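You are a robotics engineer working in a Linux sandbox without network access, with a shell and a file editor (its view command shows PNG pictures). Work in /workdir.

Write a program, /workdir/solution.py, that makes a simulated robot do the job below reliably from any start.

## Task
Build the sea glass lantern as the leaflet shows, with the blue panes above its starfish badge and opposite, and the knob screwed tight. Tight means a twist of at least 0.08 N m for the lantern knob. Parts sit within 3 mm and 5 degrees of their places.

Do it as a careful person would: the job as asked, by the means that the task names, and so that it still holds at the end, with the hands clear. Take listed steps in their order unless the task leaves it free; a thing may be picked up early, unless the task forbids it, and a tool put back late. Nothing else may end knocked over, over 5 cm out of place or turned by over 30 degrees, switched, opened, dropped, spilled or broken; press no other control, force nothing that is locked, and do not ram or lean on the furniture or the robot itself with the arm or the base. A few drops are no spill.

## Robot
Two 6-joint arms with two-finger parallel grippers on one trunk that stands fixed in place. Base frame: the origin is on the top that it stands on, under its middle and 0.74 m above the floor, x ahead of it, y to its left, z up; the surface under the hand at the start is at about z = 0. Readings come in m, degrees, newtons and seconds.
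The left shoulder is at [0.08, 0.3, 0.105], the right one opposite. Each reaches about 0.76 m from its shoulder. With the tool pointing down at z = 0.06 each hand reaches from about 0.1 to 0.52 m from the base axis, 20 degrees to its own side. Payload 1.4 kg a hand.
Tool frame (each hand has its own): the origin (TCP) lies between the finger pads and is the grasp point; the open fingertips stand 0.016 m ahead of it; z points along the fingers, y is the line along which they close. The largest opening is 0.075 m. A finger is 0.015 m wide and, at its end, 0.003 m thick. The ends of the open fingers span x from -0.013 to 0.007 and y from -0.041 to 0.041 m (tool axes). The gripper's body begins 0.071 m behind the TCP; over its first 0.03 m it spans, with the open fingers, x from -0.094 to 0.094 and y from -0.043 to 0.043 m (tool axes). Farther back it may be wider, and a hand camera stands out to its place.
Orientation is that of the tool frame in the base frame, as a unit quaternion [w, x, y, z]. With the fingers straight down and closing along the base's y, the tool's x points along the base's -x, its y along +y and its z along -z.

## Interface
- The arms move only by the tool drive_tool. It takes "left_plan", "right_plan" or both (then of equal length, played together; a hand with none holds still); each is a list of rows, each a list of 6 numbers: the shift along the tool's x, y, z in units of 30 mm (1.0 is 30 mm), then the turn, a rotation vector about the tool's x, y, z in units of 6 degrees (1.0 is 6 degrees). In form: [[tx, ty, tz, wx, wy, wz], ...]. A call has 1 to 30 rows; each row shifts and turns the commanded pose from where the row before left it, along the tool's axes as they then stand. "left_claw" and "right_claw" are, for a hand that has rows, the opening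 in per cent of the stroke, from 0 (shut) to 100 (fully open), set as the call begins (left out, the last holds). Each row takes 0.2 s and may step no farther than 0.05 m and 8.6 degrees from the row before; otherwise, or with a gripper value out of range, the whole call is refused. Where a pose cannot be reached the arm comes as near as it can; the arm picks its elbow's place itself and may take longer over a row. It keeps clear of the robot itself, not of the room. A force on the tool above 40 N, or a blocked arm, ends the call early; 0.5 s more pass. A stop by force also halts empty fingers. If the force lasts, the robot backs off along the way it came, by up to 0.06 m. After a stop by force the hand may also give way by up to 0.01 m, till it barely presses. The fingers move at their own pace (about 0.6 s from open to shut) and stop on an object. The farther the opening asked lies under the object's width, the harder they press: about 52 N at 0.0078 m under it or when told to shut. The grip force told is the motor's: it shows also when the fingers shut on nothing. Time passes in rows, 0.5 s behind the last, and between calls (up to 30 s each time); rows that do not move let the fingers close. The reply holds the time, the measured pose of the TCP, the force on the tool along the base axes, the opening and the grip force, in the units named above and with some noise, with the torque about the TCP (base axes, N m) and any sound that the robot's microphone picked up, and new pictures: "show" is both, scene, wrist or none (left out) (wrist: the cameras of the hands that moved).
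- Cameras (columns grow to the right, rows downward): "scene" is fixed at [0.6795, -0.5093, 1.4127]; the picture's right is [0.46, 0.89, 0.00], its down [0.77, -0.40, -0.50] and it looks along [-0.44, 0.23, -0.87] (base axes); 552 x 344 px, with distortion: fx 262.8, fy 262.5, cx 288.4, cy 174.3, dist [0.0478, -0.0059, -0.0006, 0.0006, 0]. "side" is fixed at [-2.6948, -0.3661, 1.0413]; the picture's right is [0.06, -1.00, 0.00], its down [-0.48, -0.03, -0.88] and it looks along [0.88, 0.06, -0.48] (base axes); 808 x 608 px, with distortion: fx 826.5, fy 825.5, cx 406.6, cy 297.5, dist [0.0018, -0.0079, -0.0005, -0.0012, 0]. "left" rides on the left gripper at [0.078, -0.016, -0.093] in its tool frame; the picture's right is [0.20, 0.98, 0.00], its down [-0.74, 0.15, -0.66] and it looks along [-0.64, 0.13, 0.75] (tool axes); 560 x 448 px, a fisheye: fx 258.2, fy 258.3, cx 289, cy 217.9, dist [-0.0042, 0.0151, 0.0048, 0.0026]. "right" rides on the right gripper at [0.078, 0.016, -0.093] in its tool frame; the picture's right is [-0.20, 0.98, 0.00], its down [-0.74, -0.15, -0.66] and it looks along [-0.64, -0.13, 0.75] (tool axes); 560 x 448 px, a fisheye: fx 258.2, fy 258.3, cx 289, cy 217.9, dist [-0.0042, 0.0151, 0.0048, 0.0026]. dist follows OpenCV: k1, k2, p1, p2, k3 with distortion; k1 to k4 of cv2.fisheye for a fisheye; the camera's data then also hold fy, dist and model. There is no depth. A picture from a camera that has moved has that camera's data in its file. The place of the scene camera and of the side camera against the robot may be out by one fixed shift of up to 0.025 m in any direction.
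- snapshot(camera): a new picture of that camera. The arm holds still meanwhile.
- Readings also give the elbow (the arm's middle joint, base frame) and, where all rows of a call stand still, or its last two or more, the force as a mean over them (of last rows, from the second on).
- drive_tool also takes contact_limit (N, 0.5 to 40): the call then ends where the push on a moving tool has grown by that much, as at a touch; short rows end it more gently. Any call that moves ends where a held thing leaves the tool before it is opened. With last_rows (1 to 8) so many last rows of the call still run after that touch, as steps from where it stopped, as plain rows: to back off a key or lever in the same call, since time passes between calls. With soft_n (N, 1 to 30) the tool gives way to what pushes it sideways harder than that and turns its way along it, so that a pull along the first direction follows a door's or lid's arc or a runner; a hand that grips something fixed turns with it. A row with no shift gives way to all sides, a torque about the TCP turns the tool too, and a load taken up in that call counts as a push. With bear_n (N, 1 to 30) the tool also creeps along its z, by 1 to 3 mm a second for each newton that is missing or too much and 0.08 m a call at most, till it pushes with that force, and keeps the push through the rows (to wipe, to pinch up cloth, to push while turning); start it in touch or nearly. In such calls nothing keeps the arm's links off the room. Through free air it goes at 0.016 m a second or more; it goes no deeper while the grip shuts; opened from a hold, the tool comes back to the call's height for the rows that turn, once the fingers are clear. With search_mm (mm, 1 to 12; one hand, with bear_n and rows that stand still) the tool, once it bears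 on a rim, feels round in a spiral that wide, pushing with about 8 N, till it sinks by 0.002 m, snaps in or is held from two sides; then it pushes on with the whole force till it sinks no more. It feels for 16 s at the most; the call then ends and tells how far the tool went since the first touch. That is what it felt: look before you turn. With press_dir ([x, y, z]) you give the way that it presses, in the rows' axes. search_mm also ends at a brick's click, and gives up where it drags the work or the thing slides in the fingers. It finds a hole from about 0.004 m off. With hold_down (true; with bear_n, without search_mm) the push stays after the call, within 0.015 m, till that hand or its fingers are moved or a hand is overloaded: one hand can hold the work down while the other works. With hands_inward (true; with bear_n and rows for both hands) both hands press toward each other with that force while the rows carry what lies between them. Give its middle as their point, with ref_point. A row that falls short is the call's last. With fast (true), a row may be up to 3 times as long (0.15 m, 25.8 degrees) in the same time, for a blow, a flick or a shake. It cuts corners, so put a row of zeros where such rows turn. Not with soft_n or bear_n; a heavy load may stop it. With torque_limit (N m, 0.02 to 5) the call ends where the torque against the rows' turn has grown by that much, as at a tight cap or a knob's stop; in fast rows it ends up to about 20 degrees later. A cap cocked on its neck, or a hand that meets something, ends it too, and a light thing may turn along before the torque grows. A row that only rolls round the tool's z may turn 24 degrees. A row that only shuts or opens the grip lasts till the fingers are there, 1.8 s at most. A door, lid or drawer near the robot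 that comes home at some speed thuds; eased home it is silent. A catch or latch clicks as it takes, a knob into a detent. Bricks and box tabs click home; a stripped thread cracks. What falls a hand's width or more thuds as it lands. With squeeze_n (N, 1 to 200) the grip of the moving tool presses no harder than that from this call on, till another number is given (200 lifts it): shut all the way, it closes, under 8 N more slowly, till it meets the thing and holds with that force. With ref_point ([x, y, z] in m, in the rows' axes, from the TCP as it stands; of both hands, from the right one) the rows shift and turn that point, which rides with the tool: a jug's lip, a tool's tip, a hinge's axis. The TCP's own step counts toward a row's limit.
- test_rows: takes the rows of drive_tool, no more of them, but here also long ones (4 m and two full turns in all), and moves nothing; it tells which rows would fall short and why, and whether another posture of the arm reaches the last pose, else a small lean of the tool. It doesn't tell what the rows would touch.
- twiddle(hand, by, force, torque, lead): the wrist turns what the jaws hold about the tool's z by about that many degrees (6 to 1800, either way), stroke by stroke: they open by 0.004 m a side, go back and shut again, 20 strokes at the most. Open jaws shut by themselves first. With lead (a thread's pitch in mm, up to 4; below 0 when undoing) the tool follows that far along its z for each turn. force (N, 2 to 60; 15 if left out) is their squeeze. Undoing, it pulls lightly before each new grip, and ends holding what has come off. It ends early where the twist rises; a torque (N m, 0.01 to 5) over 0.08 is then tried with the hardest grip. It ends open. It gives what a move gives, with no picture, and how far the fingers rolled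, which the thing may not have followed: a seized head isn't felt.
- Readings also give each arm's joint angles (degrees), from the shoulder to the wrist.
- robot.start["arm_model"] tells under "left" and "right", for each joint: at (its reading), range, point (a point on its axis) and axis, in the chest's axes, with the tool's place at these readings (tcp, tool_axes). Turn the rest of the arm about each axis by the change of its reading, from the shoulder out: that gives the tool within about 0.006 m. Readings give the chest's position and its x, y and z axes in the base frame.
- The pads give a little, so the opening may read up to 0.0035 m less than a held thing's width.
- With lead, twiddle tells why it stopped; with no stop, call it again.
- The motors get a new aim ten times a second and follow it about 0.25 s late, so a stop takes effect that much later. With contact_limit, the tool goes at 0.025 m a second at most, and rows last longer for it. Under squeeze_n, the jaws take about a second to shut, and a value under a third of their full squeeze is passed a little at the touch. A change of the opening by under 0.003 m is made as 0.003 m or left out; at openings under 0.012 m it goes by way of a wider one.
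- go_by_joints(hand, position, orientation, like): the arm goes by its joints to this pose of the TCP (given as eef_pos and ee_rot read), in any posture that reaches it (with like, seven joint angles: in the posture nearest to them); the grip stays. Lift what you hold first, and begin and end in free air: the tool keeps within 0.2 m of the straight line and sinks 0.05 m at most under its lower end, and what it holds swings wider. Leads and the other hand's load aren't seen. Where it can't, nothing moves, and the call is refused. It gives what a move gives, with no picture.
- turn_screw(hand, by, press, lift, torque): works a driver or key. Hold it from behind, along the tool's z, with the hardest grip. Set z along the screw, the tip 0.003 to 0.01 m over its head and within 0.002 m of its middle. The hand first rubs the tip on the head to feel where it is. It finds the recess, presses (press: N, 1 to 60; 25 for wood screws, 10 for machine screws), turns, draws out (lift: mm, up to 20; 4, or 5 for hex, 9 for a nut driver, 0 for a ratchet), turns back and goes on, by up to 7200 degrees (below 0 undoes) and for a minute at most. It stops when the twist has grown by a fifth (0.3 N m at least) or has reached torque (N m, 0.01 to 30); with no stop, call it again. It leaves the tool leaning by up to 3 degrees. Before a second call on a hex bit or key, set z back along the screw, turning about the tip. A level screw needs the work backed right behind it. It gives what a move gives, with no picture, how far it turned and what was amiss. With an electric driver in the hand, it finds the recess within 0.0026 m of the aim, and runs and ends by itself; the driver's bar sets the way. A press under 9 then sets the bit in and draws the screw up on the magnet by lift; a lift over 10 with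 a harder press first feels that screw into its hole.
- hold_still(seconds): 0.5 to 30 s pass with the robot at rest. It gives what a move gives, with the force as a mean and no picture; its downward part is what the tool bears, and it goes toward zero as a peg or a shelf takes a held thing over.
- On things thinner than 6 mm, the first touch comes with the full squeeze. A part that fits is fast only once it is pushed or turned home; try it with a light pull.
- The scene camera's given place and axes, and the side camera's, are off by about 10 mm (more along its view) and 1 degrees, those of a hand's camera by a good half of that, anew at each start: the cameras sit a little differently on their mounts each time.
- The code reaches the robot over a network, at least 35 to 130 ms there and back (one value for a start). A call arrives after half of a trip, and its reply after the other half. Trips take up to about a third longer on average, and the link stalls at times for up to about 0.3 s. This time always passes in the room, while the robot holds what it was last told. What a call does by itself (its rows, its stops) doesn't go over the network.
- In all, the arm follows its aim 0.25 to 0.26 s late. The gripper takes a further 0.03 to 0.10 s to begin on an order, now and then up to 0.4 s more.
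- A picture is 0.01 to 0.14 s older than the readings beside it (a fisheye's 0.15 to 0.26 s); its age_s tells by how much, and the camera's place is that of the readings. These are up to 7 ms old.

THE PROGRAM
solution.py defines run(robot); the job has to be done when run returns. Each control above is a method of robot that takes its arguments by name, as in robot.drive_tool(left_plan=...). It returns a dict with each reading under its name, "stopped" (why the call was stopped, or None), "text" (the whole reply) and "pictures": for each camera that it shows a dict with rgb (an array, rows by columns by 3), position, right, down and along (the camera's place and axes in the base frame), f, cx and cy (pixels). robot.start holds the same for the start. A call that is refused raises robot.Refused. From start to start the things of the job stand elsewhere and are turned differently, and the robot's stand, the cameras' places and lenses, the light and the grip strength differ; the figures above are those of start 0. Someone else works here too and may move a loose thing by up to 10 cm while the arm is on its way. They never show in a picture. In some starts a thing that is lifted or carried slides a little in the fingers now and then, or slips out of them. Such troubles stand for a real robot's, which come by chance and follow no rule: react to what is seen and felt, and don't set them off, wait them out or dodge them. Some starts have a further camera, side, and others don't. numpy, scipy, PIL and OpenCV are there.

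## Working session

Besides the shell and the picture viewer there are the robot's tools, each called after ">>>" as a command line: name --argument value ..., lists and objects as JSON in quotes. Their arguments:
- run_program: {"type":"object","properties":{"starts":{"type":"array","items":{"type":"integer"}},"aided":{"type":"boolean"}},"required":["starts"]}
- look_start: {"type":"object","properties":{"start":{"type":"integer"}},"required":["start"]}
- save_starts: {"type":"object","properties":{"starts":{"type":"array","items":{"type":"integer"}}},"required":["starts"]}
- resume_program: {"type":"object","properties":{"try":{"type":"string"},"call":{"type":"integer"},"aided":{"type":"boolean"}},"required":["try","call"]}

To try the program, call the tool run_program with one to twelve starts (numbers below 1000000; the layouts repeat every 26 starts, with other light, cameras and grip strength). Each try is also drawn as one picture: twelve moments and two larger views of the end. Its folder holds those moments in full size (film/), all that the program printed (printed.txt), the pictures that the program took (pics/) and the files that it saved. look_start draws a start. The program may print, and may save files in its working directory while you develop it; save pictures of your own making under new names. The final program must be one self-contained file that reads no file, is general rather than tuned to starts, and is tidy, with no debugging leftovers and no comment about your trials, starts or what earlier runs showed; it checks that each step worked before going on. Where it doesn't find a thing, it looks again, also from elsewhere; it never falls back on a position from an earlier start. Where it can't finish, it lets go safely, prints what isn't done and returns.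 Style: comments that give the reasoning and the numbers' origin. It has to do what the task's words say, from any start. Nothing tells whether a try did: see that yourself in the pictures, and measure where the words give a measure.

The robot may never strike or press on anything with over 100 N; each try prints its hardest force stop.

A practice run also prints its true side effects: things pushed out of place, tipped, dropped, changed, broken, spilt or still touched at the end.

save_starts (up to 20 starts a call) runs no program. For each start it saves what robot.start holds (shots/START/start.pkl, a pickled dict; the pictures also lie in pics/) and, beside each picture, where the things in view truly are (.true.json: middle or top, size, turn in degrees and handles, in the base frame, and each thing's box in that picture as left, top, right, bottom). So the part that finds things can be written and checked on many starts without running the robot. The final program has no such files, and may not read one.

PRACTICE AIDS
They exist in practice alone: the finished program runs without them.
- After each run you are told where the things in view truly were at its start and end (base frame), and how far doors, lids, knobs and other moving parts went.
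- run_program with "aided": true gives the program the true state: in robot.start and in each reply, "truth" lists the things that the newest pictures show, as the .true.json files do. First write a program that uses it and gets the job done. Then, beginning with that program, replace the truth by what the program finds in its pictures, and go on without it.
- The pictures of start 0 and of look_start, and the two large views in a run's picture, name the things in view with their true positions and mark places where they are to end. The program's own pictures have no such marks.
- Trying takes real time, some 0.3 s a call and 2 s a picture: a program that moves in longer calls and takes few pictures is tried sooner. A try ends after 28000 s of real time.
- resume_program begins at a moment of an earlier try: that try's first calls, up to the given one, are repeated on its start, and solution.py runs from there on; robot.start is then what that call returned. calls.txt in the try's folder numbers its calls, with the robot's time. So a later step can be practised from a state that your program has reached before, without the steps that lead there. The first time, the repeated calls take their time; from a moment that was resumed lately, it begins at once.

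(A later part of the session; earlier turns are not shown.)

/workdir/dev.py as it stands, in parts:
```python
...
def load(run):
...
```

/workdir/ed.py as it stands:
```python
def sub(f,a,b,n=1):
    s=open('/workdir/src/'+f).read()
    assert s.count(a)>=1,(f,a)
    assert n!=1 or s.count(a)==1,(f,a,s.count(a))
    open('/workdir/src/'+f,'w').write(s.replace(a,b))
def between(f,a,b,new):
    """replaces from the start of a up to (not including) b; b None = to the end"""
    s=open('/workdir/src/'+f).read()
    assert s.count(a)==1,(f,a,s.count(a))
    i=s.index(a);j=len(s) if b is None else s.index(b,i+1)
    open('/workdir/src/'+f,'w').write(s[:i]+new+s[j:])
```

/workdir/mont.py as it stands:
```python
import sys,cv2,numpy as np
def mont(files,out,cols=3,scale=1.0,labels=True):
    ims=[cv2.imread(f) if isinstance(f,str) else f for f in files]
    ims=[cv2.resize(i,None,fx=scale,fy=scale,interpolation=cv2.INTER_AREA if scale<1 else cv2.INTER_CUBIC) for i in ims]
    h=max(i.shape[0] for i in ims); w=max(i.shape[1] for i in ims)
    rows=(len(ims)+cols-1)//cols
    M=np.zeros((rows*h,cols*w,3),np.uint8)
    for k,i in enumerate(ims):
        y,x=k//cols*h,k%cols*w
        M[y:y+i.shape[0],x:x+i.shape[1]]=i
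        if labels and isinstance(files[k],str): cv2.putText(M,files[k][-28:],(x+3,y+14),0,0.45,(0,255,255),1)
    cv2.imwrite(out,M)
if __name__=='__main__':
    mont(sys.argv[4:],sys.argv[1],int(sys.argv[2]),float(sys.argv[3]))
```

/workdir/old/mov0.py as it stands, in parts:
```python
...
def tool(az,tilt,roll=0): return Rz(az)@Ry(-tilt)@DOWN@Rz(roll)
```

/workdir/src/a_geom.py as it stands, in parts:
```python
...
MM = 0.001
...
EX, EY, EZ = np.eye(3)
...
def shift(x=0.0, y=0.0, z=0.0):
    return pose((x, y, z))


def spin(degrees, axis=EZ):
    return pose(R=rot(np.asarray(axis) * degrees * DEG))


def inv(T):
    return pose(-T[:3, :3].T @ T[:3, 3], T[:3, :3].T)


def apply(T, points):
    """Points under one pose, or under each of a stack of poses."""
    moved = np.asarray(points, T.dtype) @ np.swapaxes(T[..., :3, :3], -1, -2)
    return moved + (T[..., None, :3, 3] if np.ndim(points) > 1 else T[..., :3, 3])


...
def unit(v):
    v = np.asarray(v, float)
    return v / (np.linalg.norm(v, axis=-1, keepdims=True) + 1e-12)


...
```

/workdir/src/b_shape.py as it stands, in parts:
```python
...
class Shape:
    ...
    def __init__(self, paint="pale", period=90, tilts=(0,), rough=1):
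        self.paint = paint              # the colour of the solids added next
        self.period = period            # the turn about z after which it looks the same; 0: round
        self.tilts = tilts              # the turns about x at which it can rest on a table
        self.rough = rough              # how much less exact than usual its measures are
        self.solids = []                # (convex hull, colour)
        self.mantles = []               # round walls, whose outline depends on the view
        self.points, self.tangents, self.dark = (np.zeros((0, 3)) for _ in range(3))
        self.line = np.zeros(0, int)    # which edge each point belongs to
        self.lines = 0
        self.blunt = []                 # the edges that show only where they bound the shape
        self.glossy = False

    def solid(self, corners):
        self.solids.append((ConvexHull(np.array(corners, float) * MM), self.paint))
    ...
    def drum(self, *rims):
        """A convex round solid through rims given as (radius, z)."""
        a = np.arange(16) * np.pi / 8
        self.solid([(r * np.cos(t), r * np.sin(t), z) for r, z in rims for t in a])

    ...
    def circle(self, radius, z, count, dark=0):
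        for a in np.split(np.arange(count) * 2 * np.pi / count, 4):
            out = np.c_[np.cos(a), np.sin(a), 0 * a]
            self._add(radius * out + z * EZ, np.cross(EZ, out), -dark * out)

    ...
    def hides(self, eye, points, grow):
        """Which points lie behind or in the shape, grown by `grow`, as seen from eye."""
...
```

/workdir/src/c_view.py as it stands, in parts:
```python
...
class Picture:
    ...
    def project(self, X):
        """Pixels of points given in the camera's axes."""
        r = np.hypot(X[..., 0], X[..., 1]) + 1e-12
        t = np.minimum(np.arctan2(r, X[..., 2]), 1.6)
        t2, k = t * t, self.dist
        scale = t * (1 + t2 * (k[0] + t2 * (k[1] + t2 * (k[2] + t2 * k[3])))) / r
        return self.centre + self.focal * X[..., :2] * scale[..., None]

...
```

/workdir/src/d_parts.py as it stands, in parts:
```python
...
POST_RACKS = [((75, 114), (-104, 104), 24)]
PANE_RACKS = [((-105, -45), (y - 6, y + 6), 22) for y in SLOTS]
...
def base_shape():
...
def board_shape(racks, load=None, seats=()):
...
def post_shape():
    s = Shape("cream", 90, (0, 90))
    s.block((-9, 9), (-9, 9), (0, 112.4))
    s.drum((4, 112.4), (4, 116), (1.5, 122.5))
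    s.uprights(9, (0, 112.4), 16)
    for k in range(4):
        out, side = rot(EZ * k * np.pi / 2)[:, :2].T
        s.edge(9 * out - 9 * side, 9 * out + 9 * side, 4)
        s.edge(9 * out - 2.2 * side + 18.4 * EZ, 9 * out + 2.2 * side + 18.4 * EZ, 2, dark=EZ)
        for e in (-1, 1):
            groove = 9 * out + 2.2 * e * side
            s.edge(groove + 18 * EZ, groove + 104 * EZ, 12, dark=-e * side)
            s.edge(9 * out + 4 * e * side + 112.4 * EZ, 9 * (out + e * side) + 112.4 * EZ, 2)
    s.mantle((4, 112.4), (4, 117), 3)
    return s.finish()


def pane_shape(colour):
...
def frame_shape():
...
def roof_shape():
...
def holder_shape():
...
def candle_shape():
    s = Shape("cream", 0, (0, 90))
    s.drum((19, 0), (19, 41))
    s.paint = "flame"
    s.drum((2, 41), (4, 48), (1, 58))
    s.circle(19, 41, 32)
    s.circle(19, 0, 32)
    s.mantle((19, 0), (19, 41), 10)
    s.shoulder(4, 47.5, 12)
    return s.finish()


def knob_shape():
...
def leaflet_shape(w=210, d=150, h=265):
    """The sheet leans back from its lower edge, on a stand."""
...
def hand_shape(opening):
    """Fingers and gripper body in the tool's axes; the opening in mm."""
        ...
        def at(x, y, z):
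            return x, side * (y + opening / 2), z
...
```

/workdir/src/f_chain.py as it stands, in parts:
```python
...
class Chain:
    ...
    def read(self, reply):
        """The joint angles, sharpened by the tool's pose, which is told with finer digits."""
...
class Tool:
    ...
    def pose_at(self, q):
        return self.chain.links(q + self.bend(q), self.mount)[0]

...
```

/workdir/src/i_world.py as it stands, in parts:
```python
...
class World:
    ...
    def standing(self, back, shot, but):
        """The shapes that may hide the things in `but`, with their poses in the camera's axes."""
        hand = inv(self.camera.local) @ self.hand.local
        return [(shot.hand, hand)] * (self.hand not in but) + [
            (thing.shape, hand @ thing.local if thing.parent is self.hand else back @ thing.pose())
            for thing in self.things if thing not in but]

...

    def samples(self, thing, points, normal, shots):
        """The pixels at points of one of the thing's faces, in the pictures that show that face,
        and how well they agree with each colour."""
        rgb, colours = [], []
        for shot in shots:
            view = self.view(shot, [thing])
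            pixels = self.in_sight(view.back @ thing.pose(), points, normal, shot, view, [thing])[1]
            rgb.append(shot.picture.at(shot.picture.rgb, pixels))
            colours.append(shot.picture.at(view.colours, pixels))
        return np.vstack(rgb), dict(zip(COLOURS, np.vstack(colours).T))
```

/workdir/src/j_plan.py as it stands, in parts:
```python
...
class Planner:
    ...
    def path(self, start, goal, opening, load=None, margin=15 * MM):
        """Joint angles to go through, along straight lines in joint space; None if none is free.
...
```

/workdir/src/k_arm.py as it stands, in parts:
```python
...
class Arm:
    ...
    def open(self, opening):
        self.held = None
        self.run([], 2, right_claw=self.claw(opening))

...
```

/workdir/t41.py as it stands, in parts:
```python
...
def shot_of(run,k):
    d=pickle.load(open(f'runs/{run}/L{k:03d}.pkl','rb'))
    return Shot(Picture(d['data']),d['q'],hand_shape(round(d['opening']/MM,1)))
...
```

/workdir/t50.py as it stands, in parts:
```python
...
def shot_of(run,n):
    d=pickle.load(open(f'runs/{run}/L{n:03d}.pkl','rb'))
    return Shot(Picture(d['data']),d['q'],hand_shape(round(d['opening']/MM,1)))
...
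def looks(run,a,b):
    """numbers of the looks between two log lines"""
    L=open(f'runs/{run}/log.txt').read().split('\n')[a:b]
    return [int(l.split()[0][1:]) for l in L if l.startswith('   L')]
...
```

```bash
cd /workdir && cat > t54.py <<'E'
"""which end has the tip: data from stored looks"""
from dev import *
SH={'candle':candle_shape(),'post':post_shape(),'candle holder':holder_shape(),'knob':knob_shape(),'roof':roof_shape(),'top frame':frame_shape(),'base':base_shape(),
 'blue pane':pane_shape('blue'),'green pane':pane_shape('green'),'pane':pane_shape('glass'),'post board':board_shape(POST_RACKS),'pane board':board_shape(PANE_RACKS),'leaflet':leaflet_shape()}
BODY={'candle':(41,58),'post':(112.4,122.5)}
def measure(pic,soft,shape,name,T,others):
    b,e=BODY[name]
    pts=np.outer(np.linspace(b+3.5,e-3.5,4)*MM,EZ)
    X=apply(T,pts);side=unit(np.cross(X,T[:3,2]))*7.5*MM
    beyond=np.tile(apply(T,(e+6)*MM*EZ),(4,1))
    P=[X,X+side,X-side,beyond]
    seen=~shape.hides(inv(T)[:3,3],pts,-4.5*MM)
    for Y in P[:3]:
        seen&=pic.at(pic.valid,pic.project(Y))>0
        for s,pl in others: seen&=~s.hides(inv(pl)[:3,3],apply(inv(pl),Y),0)
    c,l,r,f=(pic.at(soft,pic.project(Y)) for Y in P)
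    ridge=np.sqrt(np.maximum(((c-l)*(c-r)).sum(1),0))
    blob=np.sqrt(np.maximum(np.minimum(((c-l)*(c-r)).sum(1),((c-f)*(c-(l+r)/2)).sum(1)),0))
    return ridge[seen],blob[seen]
rows=[]
for run in sorted(glob.glob('runs/03[01]_start*')):
    for f in sorted(glob.glob(run+'/L*.pkl')):
        d=pickle.load(open(f,'rb'));tr=d['truth']
        if not tr: continue
        tr=tr['things'] if isinstance(tr,dict) else tr;pic=None
        back=inv(d['camera'])
        for i,(n,T) in enumerate(d['things']):
            if n not in BODY or abs(T[2,2])>0.5: continue
            sh=SH[n];F=T@shift(z=BODY[n][0]*MM)@spin(180,EX)
            cs=np.array([t['centre'] for t in tr if t['name'].endswith(n) and t['tilt']>50])
            if not len(cs): continue
            da,db=(np.linalg.norm(cs-apply(A,sh.middle),axis=1).min() for A in (T,F))
            if min(da,db)>0.008 or abs(da-db)<0.004: continue
            dist=np.linalg.norm(apply(back@T,sh.middle))
            if dist>0.4: continue
            if pic is None: pic=Picture(d['data']);soft=cv2.GaussianBlur(pic.channels,(0,0),1.0)
            others=[(SH[m],back@U) for j,(m,U) in enumerate(d['things']) if j!=i]+[(hand_shape(round(d['opening']/MM,1)),inv(d['mount']))]
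            good,bad=(T,F) if da<db else (F,T)
            rows.append(dict(f=f,n=n,right=da<db,dist=dist,good=measure(pic,soft,sh,n,back@good,others),bad=measure(pic,soft,sh,n,back@bad,others)))
pickle.dump(rows,open('/tmp/tips.pkl','wb'))
E
time python t54.py; cat > t55.py <<'E'
import pickle,numpy as np
rows=pickle.load(open('/tmp/tips.pkl','rb'))
for n in('candle','post'):
    R=[r for r in rows if r['n']==n];print(n,len(R),'belief flipped in',sum(not r['right'] for r in R),'runs',sorted({r['f'].split('/')[1] for r in R if not r['right']}))
    for k,nm in enumerate(('ridge','blob')):
        for lo,hi in((0,.17),(.17,.25),(.25,.4)):
            g=np.array([r['good'][k].mean() for r in R if len(r['good'][k]) and lo<r['dist']<=hi]);b=np.array([r['bad'][k].mean() for r in R if len(r['bad'][k]) and lo<r['dist']<=hi])
            both=np.array([r['good'][k].mean()-r['bad'][k].mean() for r in R if len(r['good'][k]) and len(r['bad'][k]) and lo<r['dist']<=hi])
            print('  ',nm,lo,hi,len(g),'good',np.percentile(g,[2,10,25,50]).round(1),'bad',np.percentile(b,[50,75,90,98]).round(1),'wrong %d of %d'%((both<0).sum(),len(both)))
E
python t55.py
```

```text
candle 147 belief flipped in 22 runs ['030_start12', '031_start185', '031_start207']
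   ridge 0 0.17 30 good [ 3.5 16.5 29.3 43. ] bad [ 3.6 15.3 32.6 55.3] wrong 4 of 26
   ridge 0.17 0.25 49 good [ 0.   4.5 11.3 30.1] bad [ 0.   6.7 20.4 65.9] wrong 6 of 40
   ridge 0.25 0.4 22 good [ 0.   0.   2.6 19.2] bad [ 0.   1.7  5.1 11.1] wrong 3 of 20
   blob 0 0.17 30 good [ 1.6  5.2 18.7 32.3] bad [ 1.   6.2 27.  40.3] wrong 4 of 26
   blob 0.17 0.25 49 good [ 0.   4.2 11.3 23. ] bad [ 0.   6.7 17.7 44.6] wrong 6 of 40
   blob 0.25 0.4 22 good [ 0.   0.   2.6 18.7] bad [ 0.   0.9  3.2 10.6] wrong 2 of 20
post 653 belief flipped in 265 runs ['030_start1', '030_start12', '030_start13', '030_start5', '031_start185', '031_start186', '031_start200', '031_start201', '031_start203']
   ridge 0 0.17 52 good [ 0.   0.8  8.4 21.4] bad [ 3.5 10.9 37.2 46.7] wrong 11 of 41
   ridge 0.17 0.25 97 good [ 0.   2.6 11.8 22.2] bad [13.2 47.3 69.5 80.7] wrong 36 of 80
   ridge 0.25 0.4 175 good [ 0.  0.  5. 16.] bad [25.5 44.3 66.9 83.8] wrong 49 of 111
   blob 0 0.17 52 good [ 0.   0.   2.5 14. ] bad [ 2.4  8.3 20.6 37.5] wrong 10 of 41
   blob 0.17 0.25 97 good [ 0.   0.  11.2 18.1] bad [ 9.  38.8 57.9 69.2] wrong 32 of 80
   blob 0.25 0.4 175 good [ 0.   0.   3.4 12.7] bad [20.9 40.3 58.8 75.7] wrong 52 of 111
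real	0m35.277s
user	0m19.163s
sys	0m4.343s
```

```bash
cd /workdir && cat > t56.py <<'E'
from dev import *
import random
n=sys.argv[1];lo,hi=float(sys.argv[2]),float(sys.argv[3])
BODY={'candle':(41,58),'post':(112.4,122.5)}
rows=[r for r in pickle.load(open('/tmp/tips.pkl','rb')) if r['n']==n and lo<r['dist']<hi and len(r['good'][0]) and len(r['bad'][0]) and r['good'][0].mean()<r['bad'][0].mean()]
random.seed(1);random.shuffle(rows);tiles=[]
sh={'candle':candle_shape(),'post':post_shape()}[n]
for r in rows[:12]:
    d=pickle.load(open(r['f'],'rb'));pic=Picture(d['data']);back=inv(d['camera'])
    T=min((T for m,T in d['things'] if m==n and abs(T[2,2])<.5),key=lambda T:abs(np.linalg.norm(apply(back@T,sh.middle))-r['dist']))
    im=cv2.resize(pic.rgb[...,::-1].astype('u1'),None,fx=3,fy=3,interpolation=cv2.INTER_CUBIC)
    b,e=BODY[n]
    for z,col in ((0,(255,0,0)),(b,(0,255,0)),(e,(0,0,255))):
        p=pic.project(apply(back@T,z*MM*EZ));cv2.circle(im,tuple((p*3+1).astype(int)),2,col,-1)
    c=(pic.project(apply(back@T,sh.middle))*3).astype(int);h=int(3*258*(sh.radius+.012)/r['dist'])
    t=cv2.resize(cv2.getRectSubPix(im,(2*h,2*h),(float(c[0]),float(c[1]))),(400,400))
    cv2.putText(t,r['f'][5:]+(' ok' if r['right'] else ' FLIP'),(2,14),0,.45,(0,0,255),1);cv2.putText(t,'g%.0f b%.0f'%(r['good'][0].mean(),r['bad'][0].mean()),(2,30),0,.5,(0,0,255),1);tiles.append(t)
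tiles+=[np.zeros((400,400,3),'u1')]*(12-len(tiles))
cv2.imwrite('/tmp/m.jpg',np.vstack([np.hstack(tiles[i:i+4]) for i in (0,4,8)]))
E
python t56.py post 0 0.25; cp /tmp/m.jpg /tmp/m1.jpg; python t56.py candle 0 0.3
```

```text
(no output)
```

View /tmp/m1.jpg

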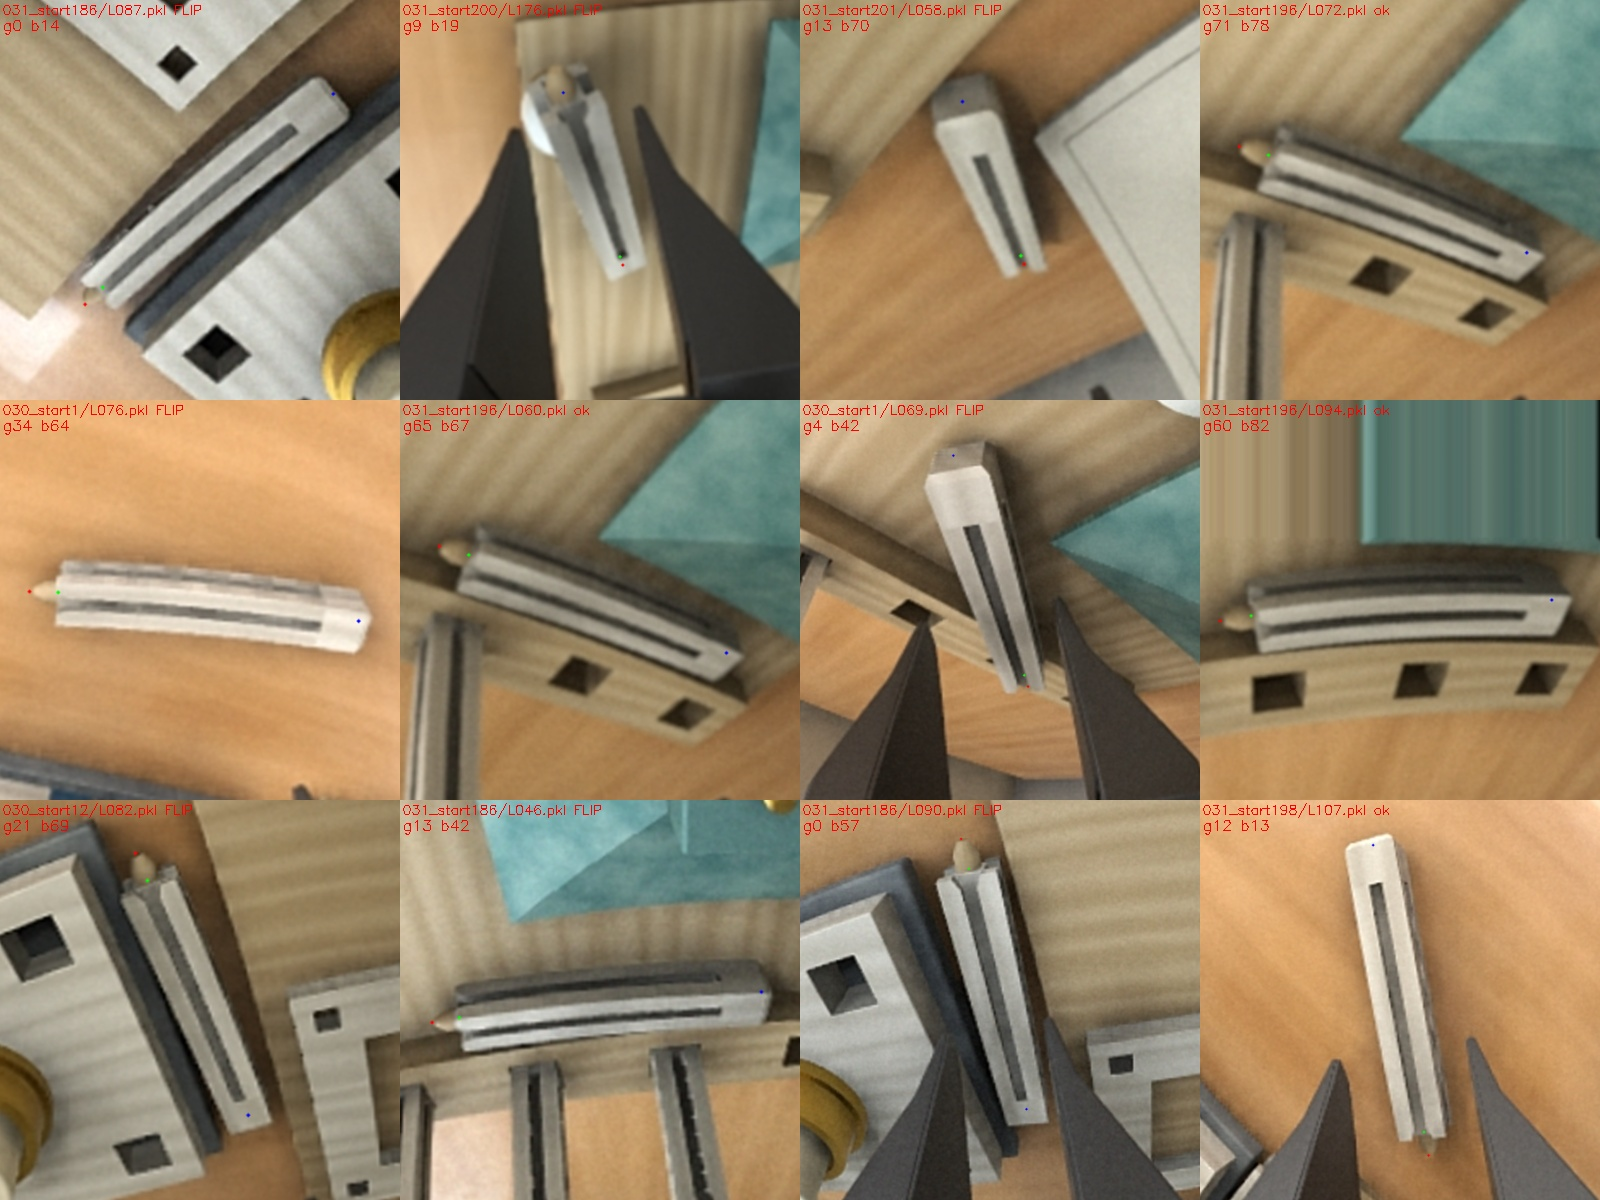

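View /tmp/m.jpg

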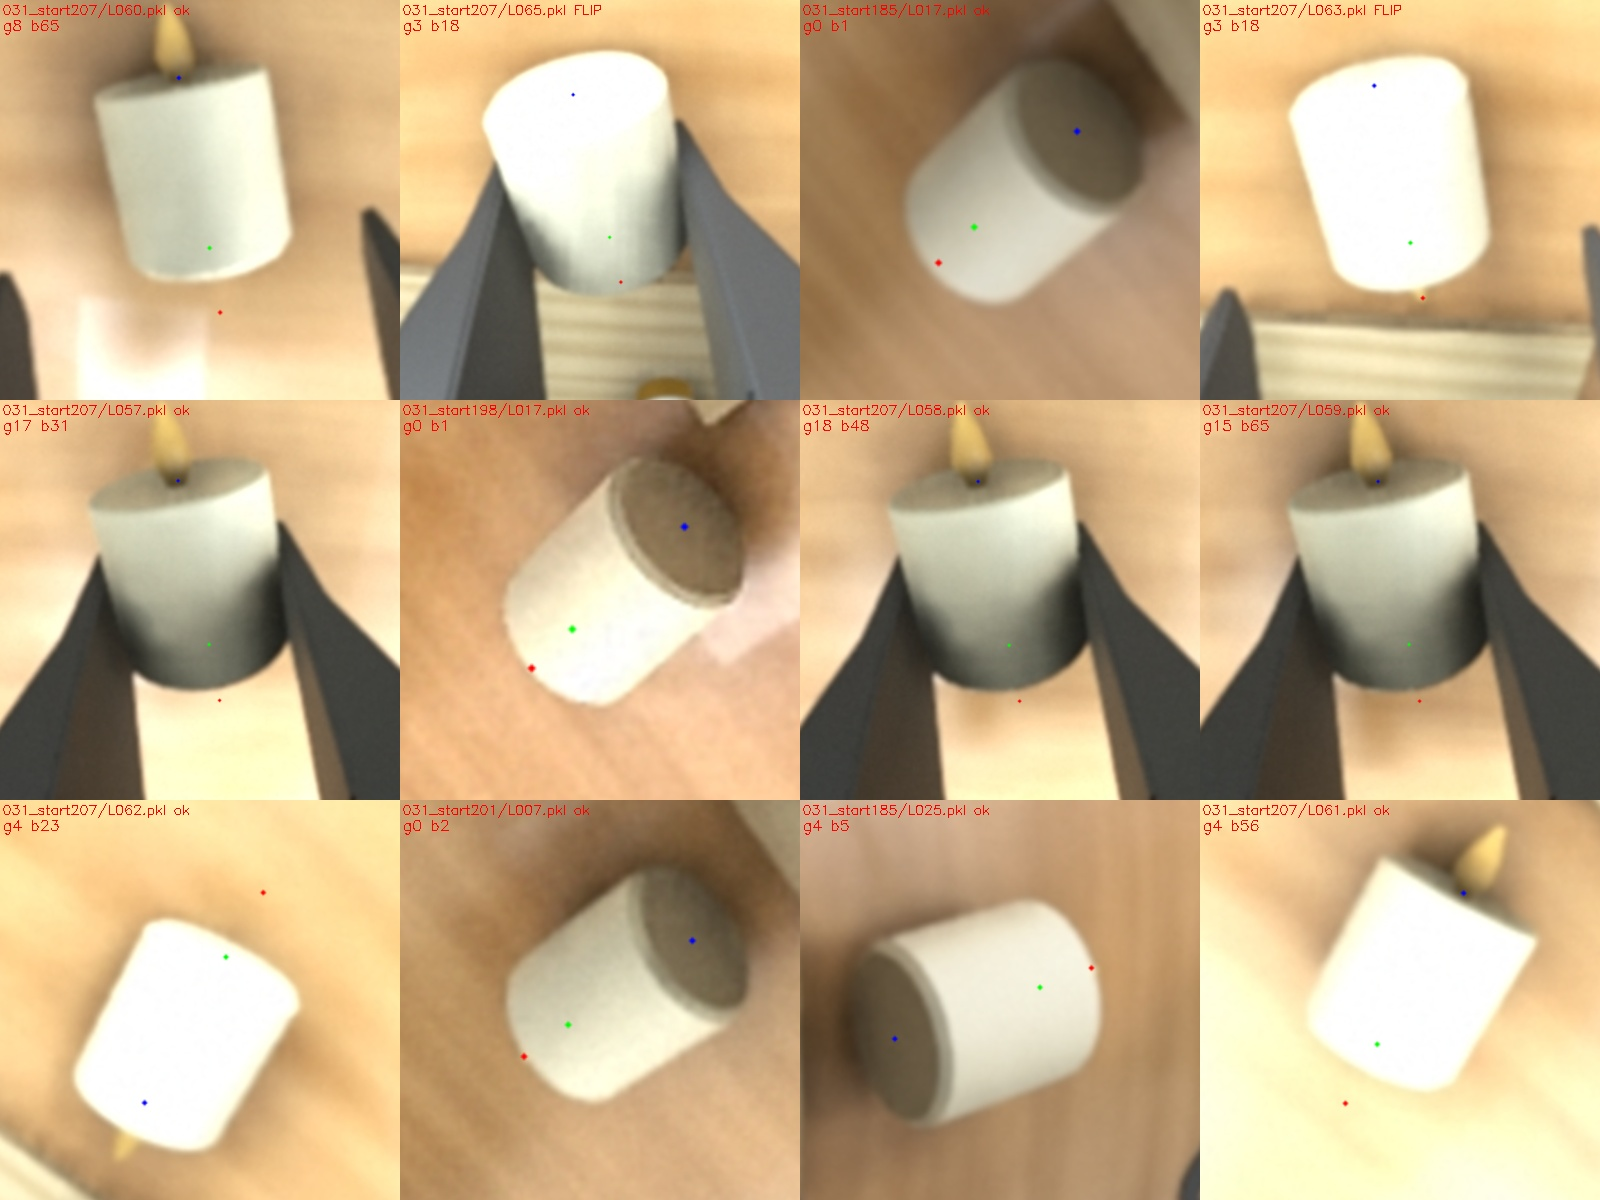

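```bash
cd /workdir && python - <<'E'
from ed import *
sub('b_shape.py','''        self.glossy = False
''','''        self.glossy = False
        self.tip = None                 # heights of a thin tip, all that tells its two ends apart
''')
sub('d_parts.py','''    s.drum((4, 112.4), (4, 116), (1.5, 122.5))
''','''    s.drum((4, 112.4), (4, 116), (1.5, 122.5))
    s.tip = 112.4 * MM, 122.5 * MM
''')
sub('d_parts.py','''    s.drum((2, 41), (4, 48), (1, 58))
''','''    s.drum((2, 41), (4, 48), (1, 58))
    s.tip = 41 * MM, 58 * MM
''')
sub('i_world.py','''    def samples(self''','''    def tip_contrast(self, thing, T, shots):
        """By how many grey levels the tip of a thing at pose T stands out from both sides of it.
        A tip gives 15 to 60 and the bare table about 2; one that is out of sight counts as 8."""
        low, high = thing.shape.tip
        points, contrasts = np.outer(np.linspace(low + 3.5 * MM, high - 3.5 * MM, 4), EZ), [8]
        for shot in shots:
            picture, back = shot.picture, inv(self.tool.pose_at(shot.q) @ self.camera.local)
            X, own = apply(back @ T, points), back @ T
            side = 7.5 * MM * unit(np.cross(X, own[:3, 2]))
            seen = np.ones(len(X), bool)
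            for Y in (X + side, X - side):
                seen &= picture.at(picture.valid, picture.project(Y)) > 0
                for shape, place in self.standing(back, shot, [thing]) + [(thing.shape, own)]:
                    seen &= ~shape.hides(inv(place)[:3, 3], apply(inv(place), Y), 1.5 * MM)
            soft = cv2.GaussianBlur(picture.channels, (0, 0), 1)
            left, middle, right = (picture.at(soft, picture.project(X + e * side)) for e in (-1, 0, 1))
            contrasts += list(np.sqrt(((middle - left) * (middle - right)).sum(1).clip(0))[seen])
        return np.mean(contrasts)

    def samples(self''')
E
cat > t57.py <<'E'
"""tip test on the two looks before each refind line"""
from t50 import *
SH={'candle':candle_shape(),'post':post_shape(),'candle holder':holder_shape(),'knob':knob_shape(),'roof':roof_shape(),'top frame':frame_shape(),'base':base_shape(),
 'blue pane':pane_shape('blue'),'green pane':pane_shape('green'),'pane':pane_shape('glass'),'post board':board_shape(POST_RACKS),'pane board':board_shape(PANE_RACKS),'leaflet':leaflet_shape()}
class Obj: pass
rows=[]
for run in sorted(glob.glob('runs/02[4589]_start*')+glob.glob('runs/03[01]_start*')):
    if not os.path.exists(run+'/log.txt'): continue
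    L=open(run+'/log.txt').read().split('\n');last=None
    for i,l in enumerate(L):
        w=l.split()
        if not(l.startswith(('refind candle moved','refind post moved')) and 55<int(w[5])<125): continue
        n=w[1];at=np.array(eval(l[l.index('['):])) if '[' in l else None
        ns=looks(run[5:],0,i)[-2:];nxt=looks(run[5:],i,len(L))[:1]
        if not nxt: continue
        things=pickle.load(open(f'{run}/L{nxt[0]:03d}.pkl','rb'))['things']
        cand=[j for j,(m,T) in enumerate(things) if m==n and abs(T[2,2])<.6 and (at is None or np.linalg.norm(apply(T,SH[n].middle)-at)<.015)]
        if not cand: continue
        T=things[cand[0]][1]
        if last is not None and np.abs(last-T)[:3,2:].max()<0.02: continue
        last=T
        ds=[pickle.load(open(f'{run}/L{k:03d}.pkl','rb')) for k in ns];S=[shot_of(run[5:],k) for k in ns]
        W=Obj();W.tool=Obj();W.camera=Obj();W.camera.local=np.eye(4)
        W.tool.pose_at=lambda q:[d['camera'] for d in ds if d['q'] is q or np.allclose(d['q'],q)][0]
        W.standing=lambda back,shot,but:[(shot.hand,inv(ds[0]['mount']))]+[(SH[m],back@U) for j,(m,U) in enumerate(things) if j!=cand[0]]
        t=Obj();t.shape=SH[n];F=T@shift(z=t.shape.tip[0])@spin(180,EX)
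        a,b=(World.tip_contrast(W,t,A,S) for A in(T,F))
        rows.append(dict(run=run,ns=ns,n=n,T=T,a=a,b=b))
pickle.dump(rows,open('/tmp/tips2.pkl','wb'))
for n in('candle','post'):
    R=sorted((r for r in rows if r['n']==n),key=lambda r:r['a']/r['b']);print(n,len(R),' '.join('%.0f/%.0f'%(r['a'],r['b']) for r in R))
    tiles=[]
    for r in R[:9]:
      for k in r['ns']:
        d=pickle.load(open(f"{r['run']}/L{k:03d}.pkl",'rb'));pic=Picture(d['data']);back=inv(d['camera']);T=r['T'];sh=SH[n]
        im=cv2.resize(pic.rgb[...,::-1].astype('u1'),None,fx=3,fy=3,interpolation=cv2.INTER_CUBIC)
        for z,col in ((0,(255,0,0)),(sh.tip[1],(0,0,255))):
            p=pic.project(apply(back@T,z*EZ));cv2.circle(im,tuple((p*3+1).astype(int)),3,col,-1)
        m=apply(back@T,sh.middle);c=(pic.project(m)*3);h=int(3*258*(sh.radius+.015)/np.linalg.norm(m))
        t=cv2.resize(cv2.getRectSubPix(im,(2*h,2*h),(float(c[0]),float(c[1]))),(280,280))
        cv2.putText(t,r['run'][5:]+' L%d %.0f/%.0f'%(k,r['a'],r['b']),(2,14),0,.45,(0,0,255),1);tiles.append(t)
    cv2.imwrite(f'/tmp/{n}.jpg',np.vstack([np.hstack(tiles[i:i+6]) for i in (0,6,12)]))
E
python t57.py
```

```text
candle 32 1/35 2/42 3/57 4/46 6/26 23/41 49/21 18/5 30/7 42/7 40/6 29/4 33/4 35/3 40/3 52/4 54/4 51/4 50/3 40/2 42/2 31/2 37/2 53/3 48/2 47/2 43/2 41/1 53/2 50/1 49/1 53/1
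post 73 2/18 3/30 2/8 8/41 2/8 2/7 8/33 8/23 13/36 2/4 4/7 4/7 8/13 6/8 8/9 8/9 8/8 8/8 8/7 9/7 9/8 5/4 40/32 30/19 8/5 8/4 42/23 56/31 12/6 11/5 29/12 27/9 34/11 25/8 48/15 38/10 31/8 33/8 29/7 35/8 50/11 21/5 13/3 45/10 56/12 29/6 56/11 39/8 18/3 35/6 27/4 17/2 22/3 25/3 53/7 34/5 60/8 44/6 36/4 37/4 45/5 41/4 29/3 33/3 38/3 47/3 24/2 39/2 31/2 51/2 56/2 51/2 60/2
```

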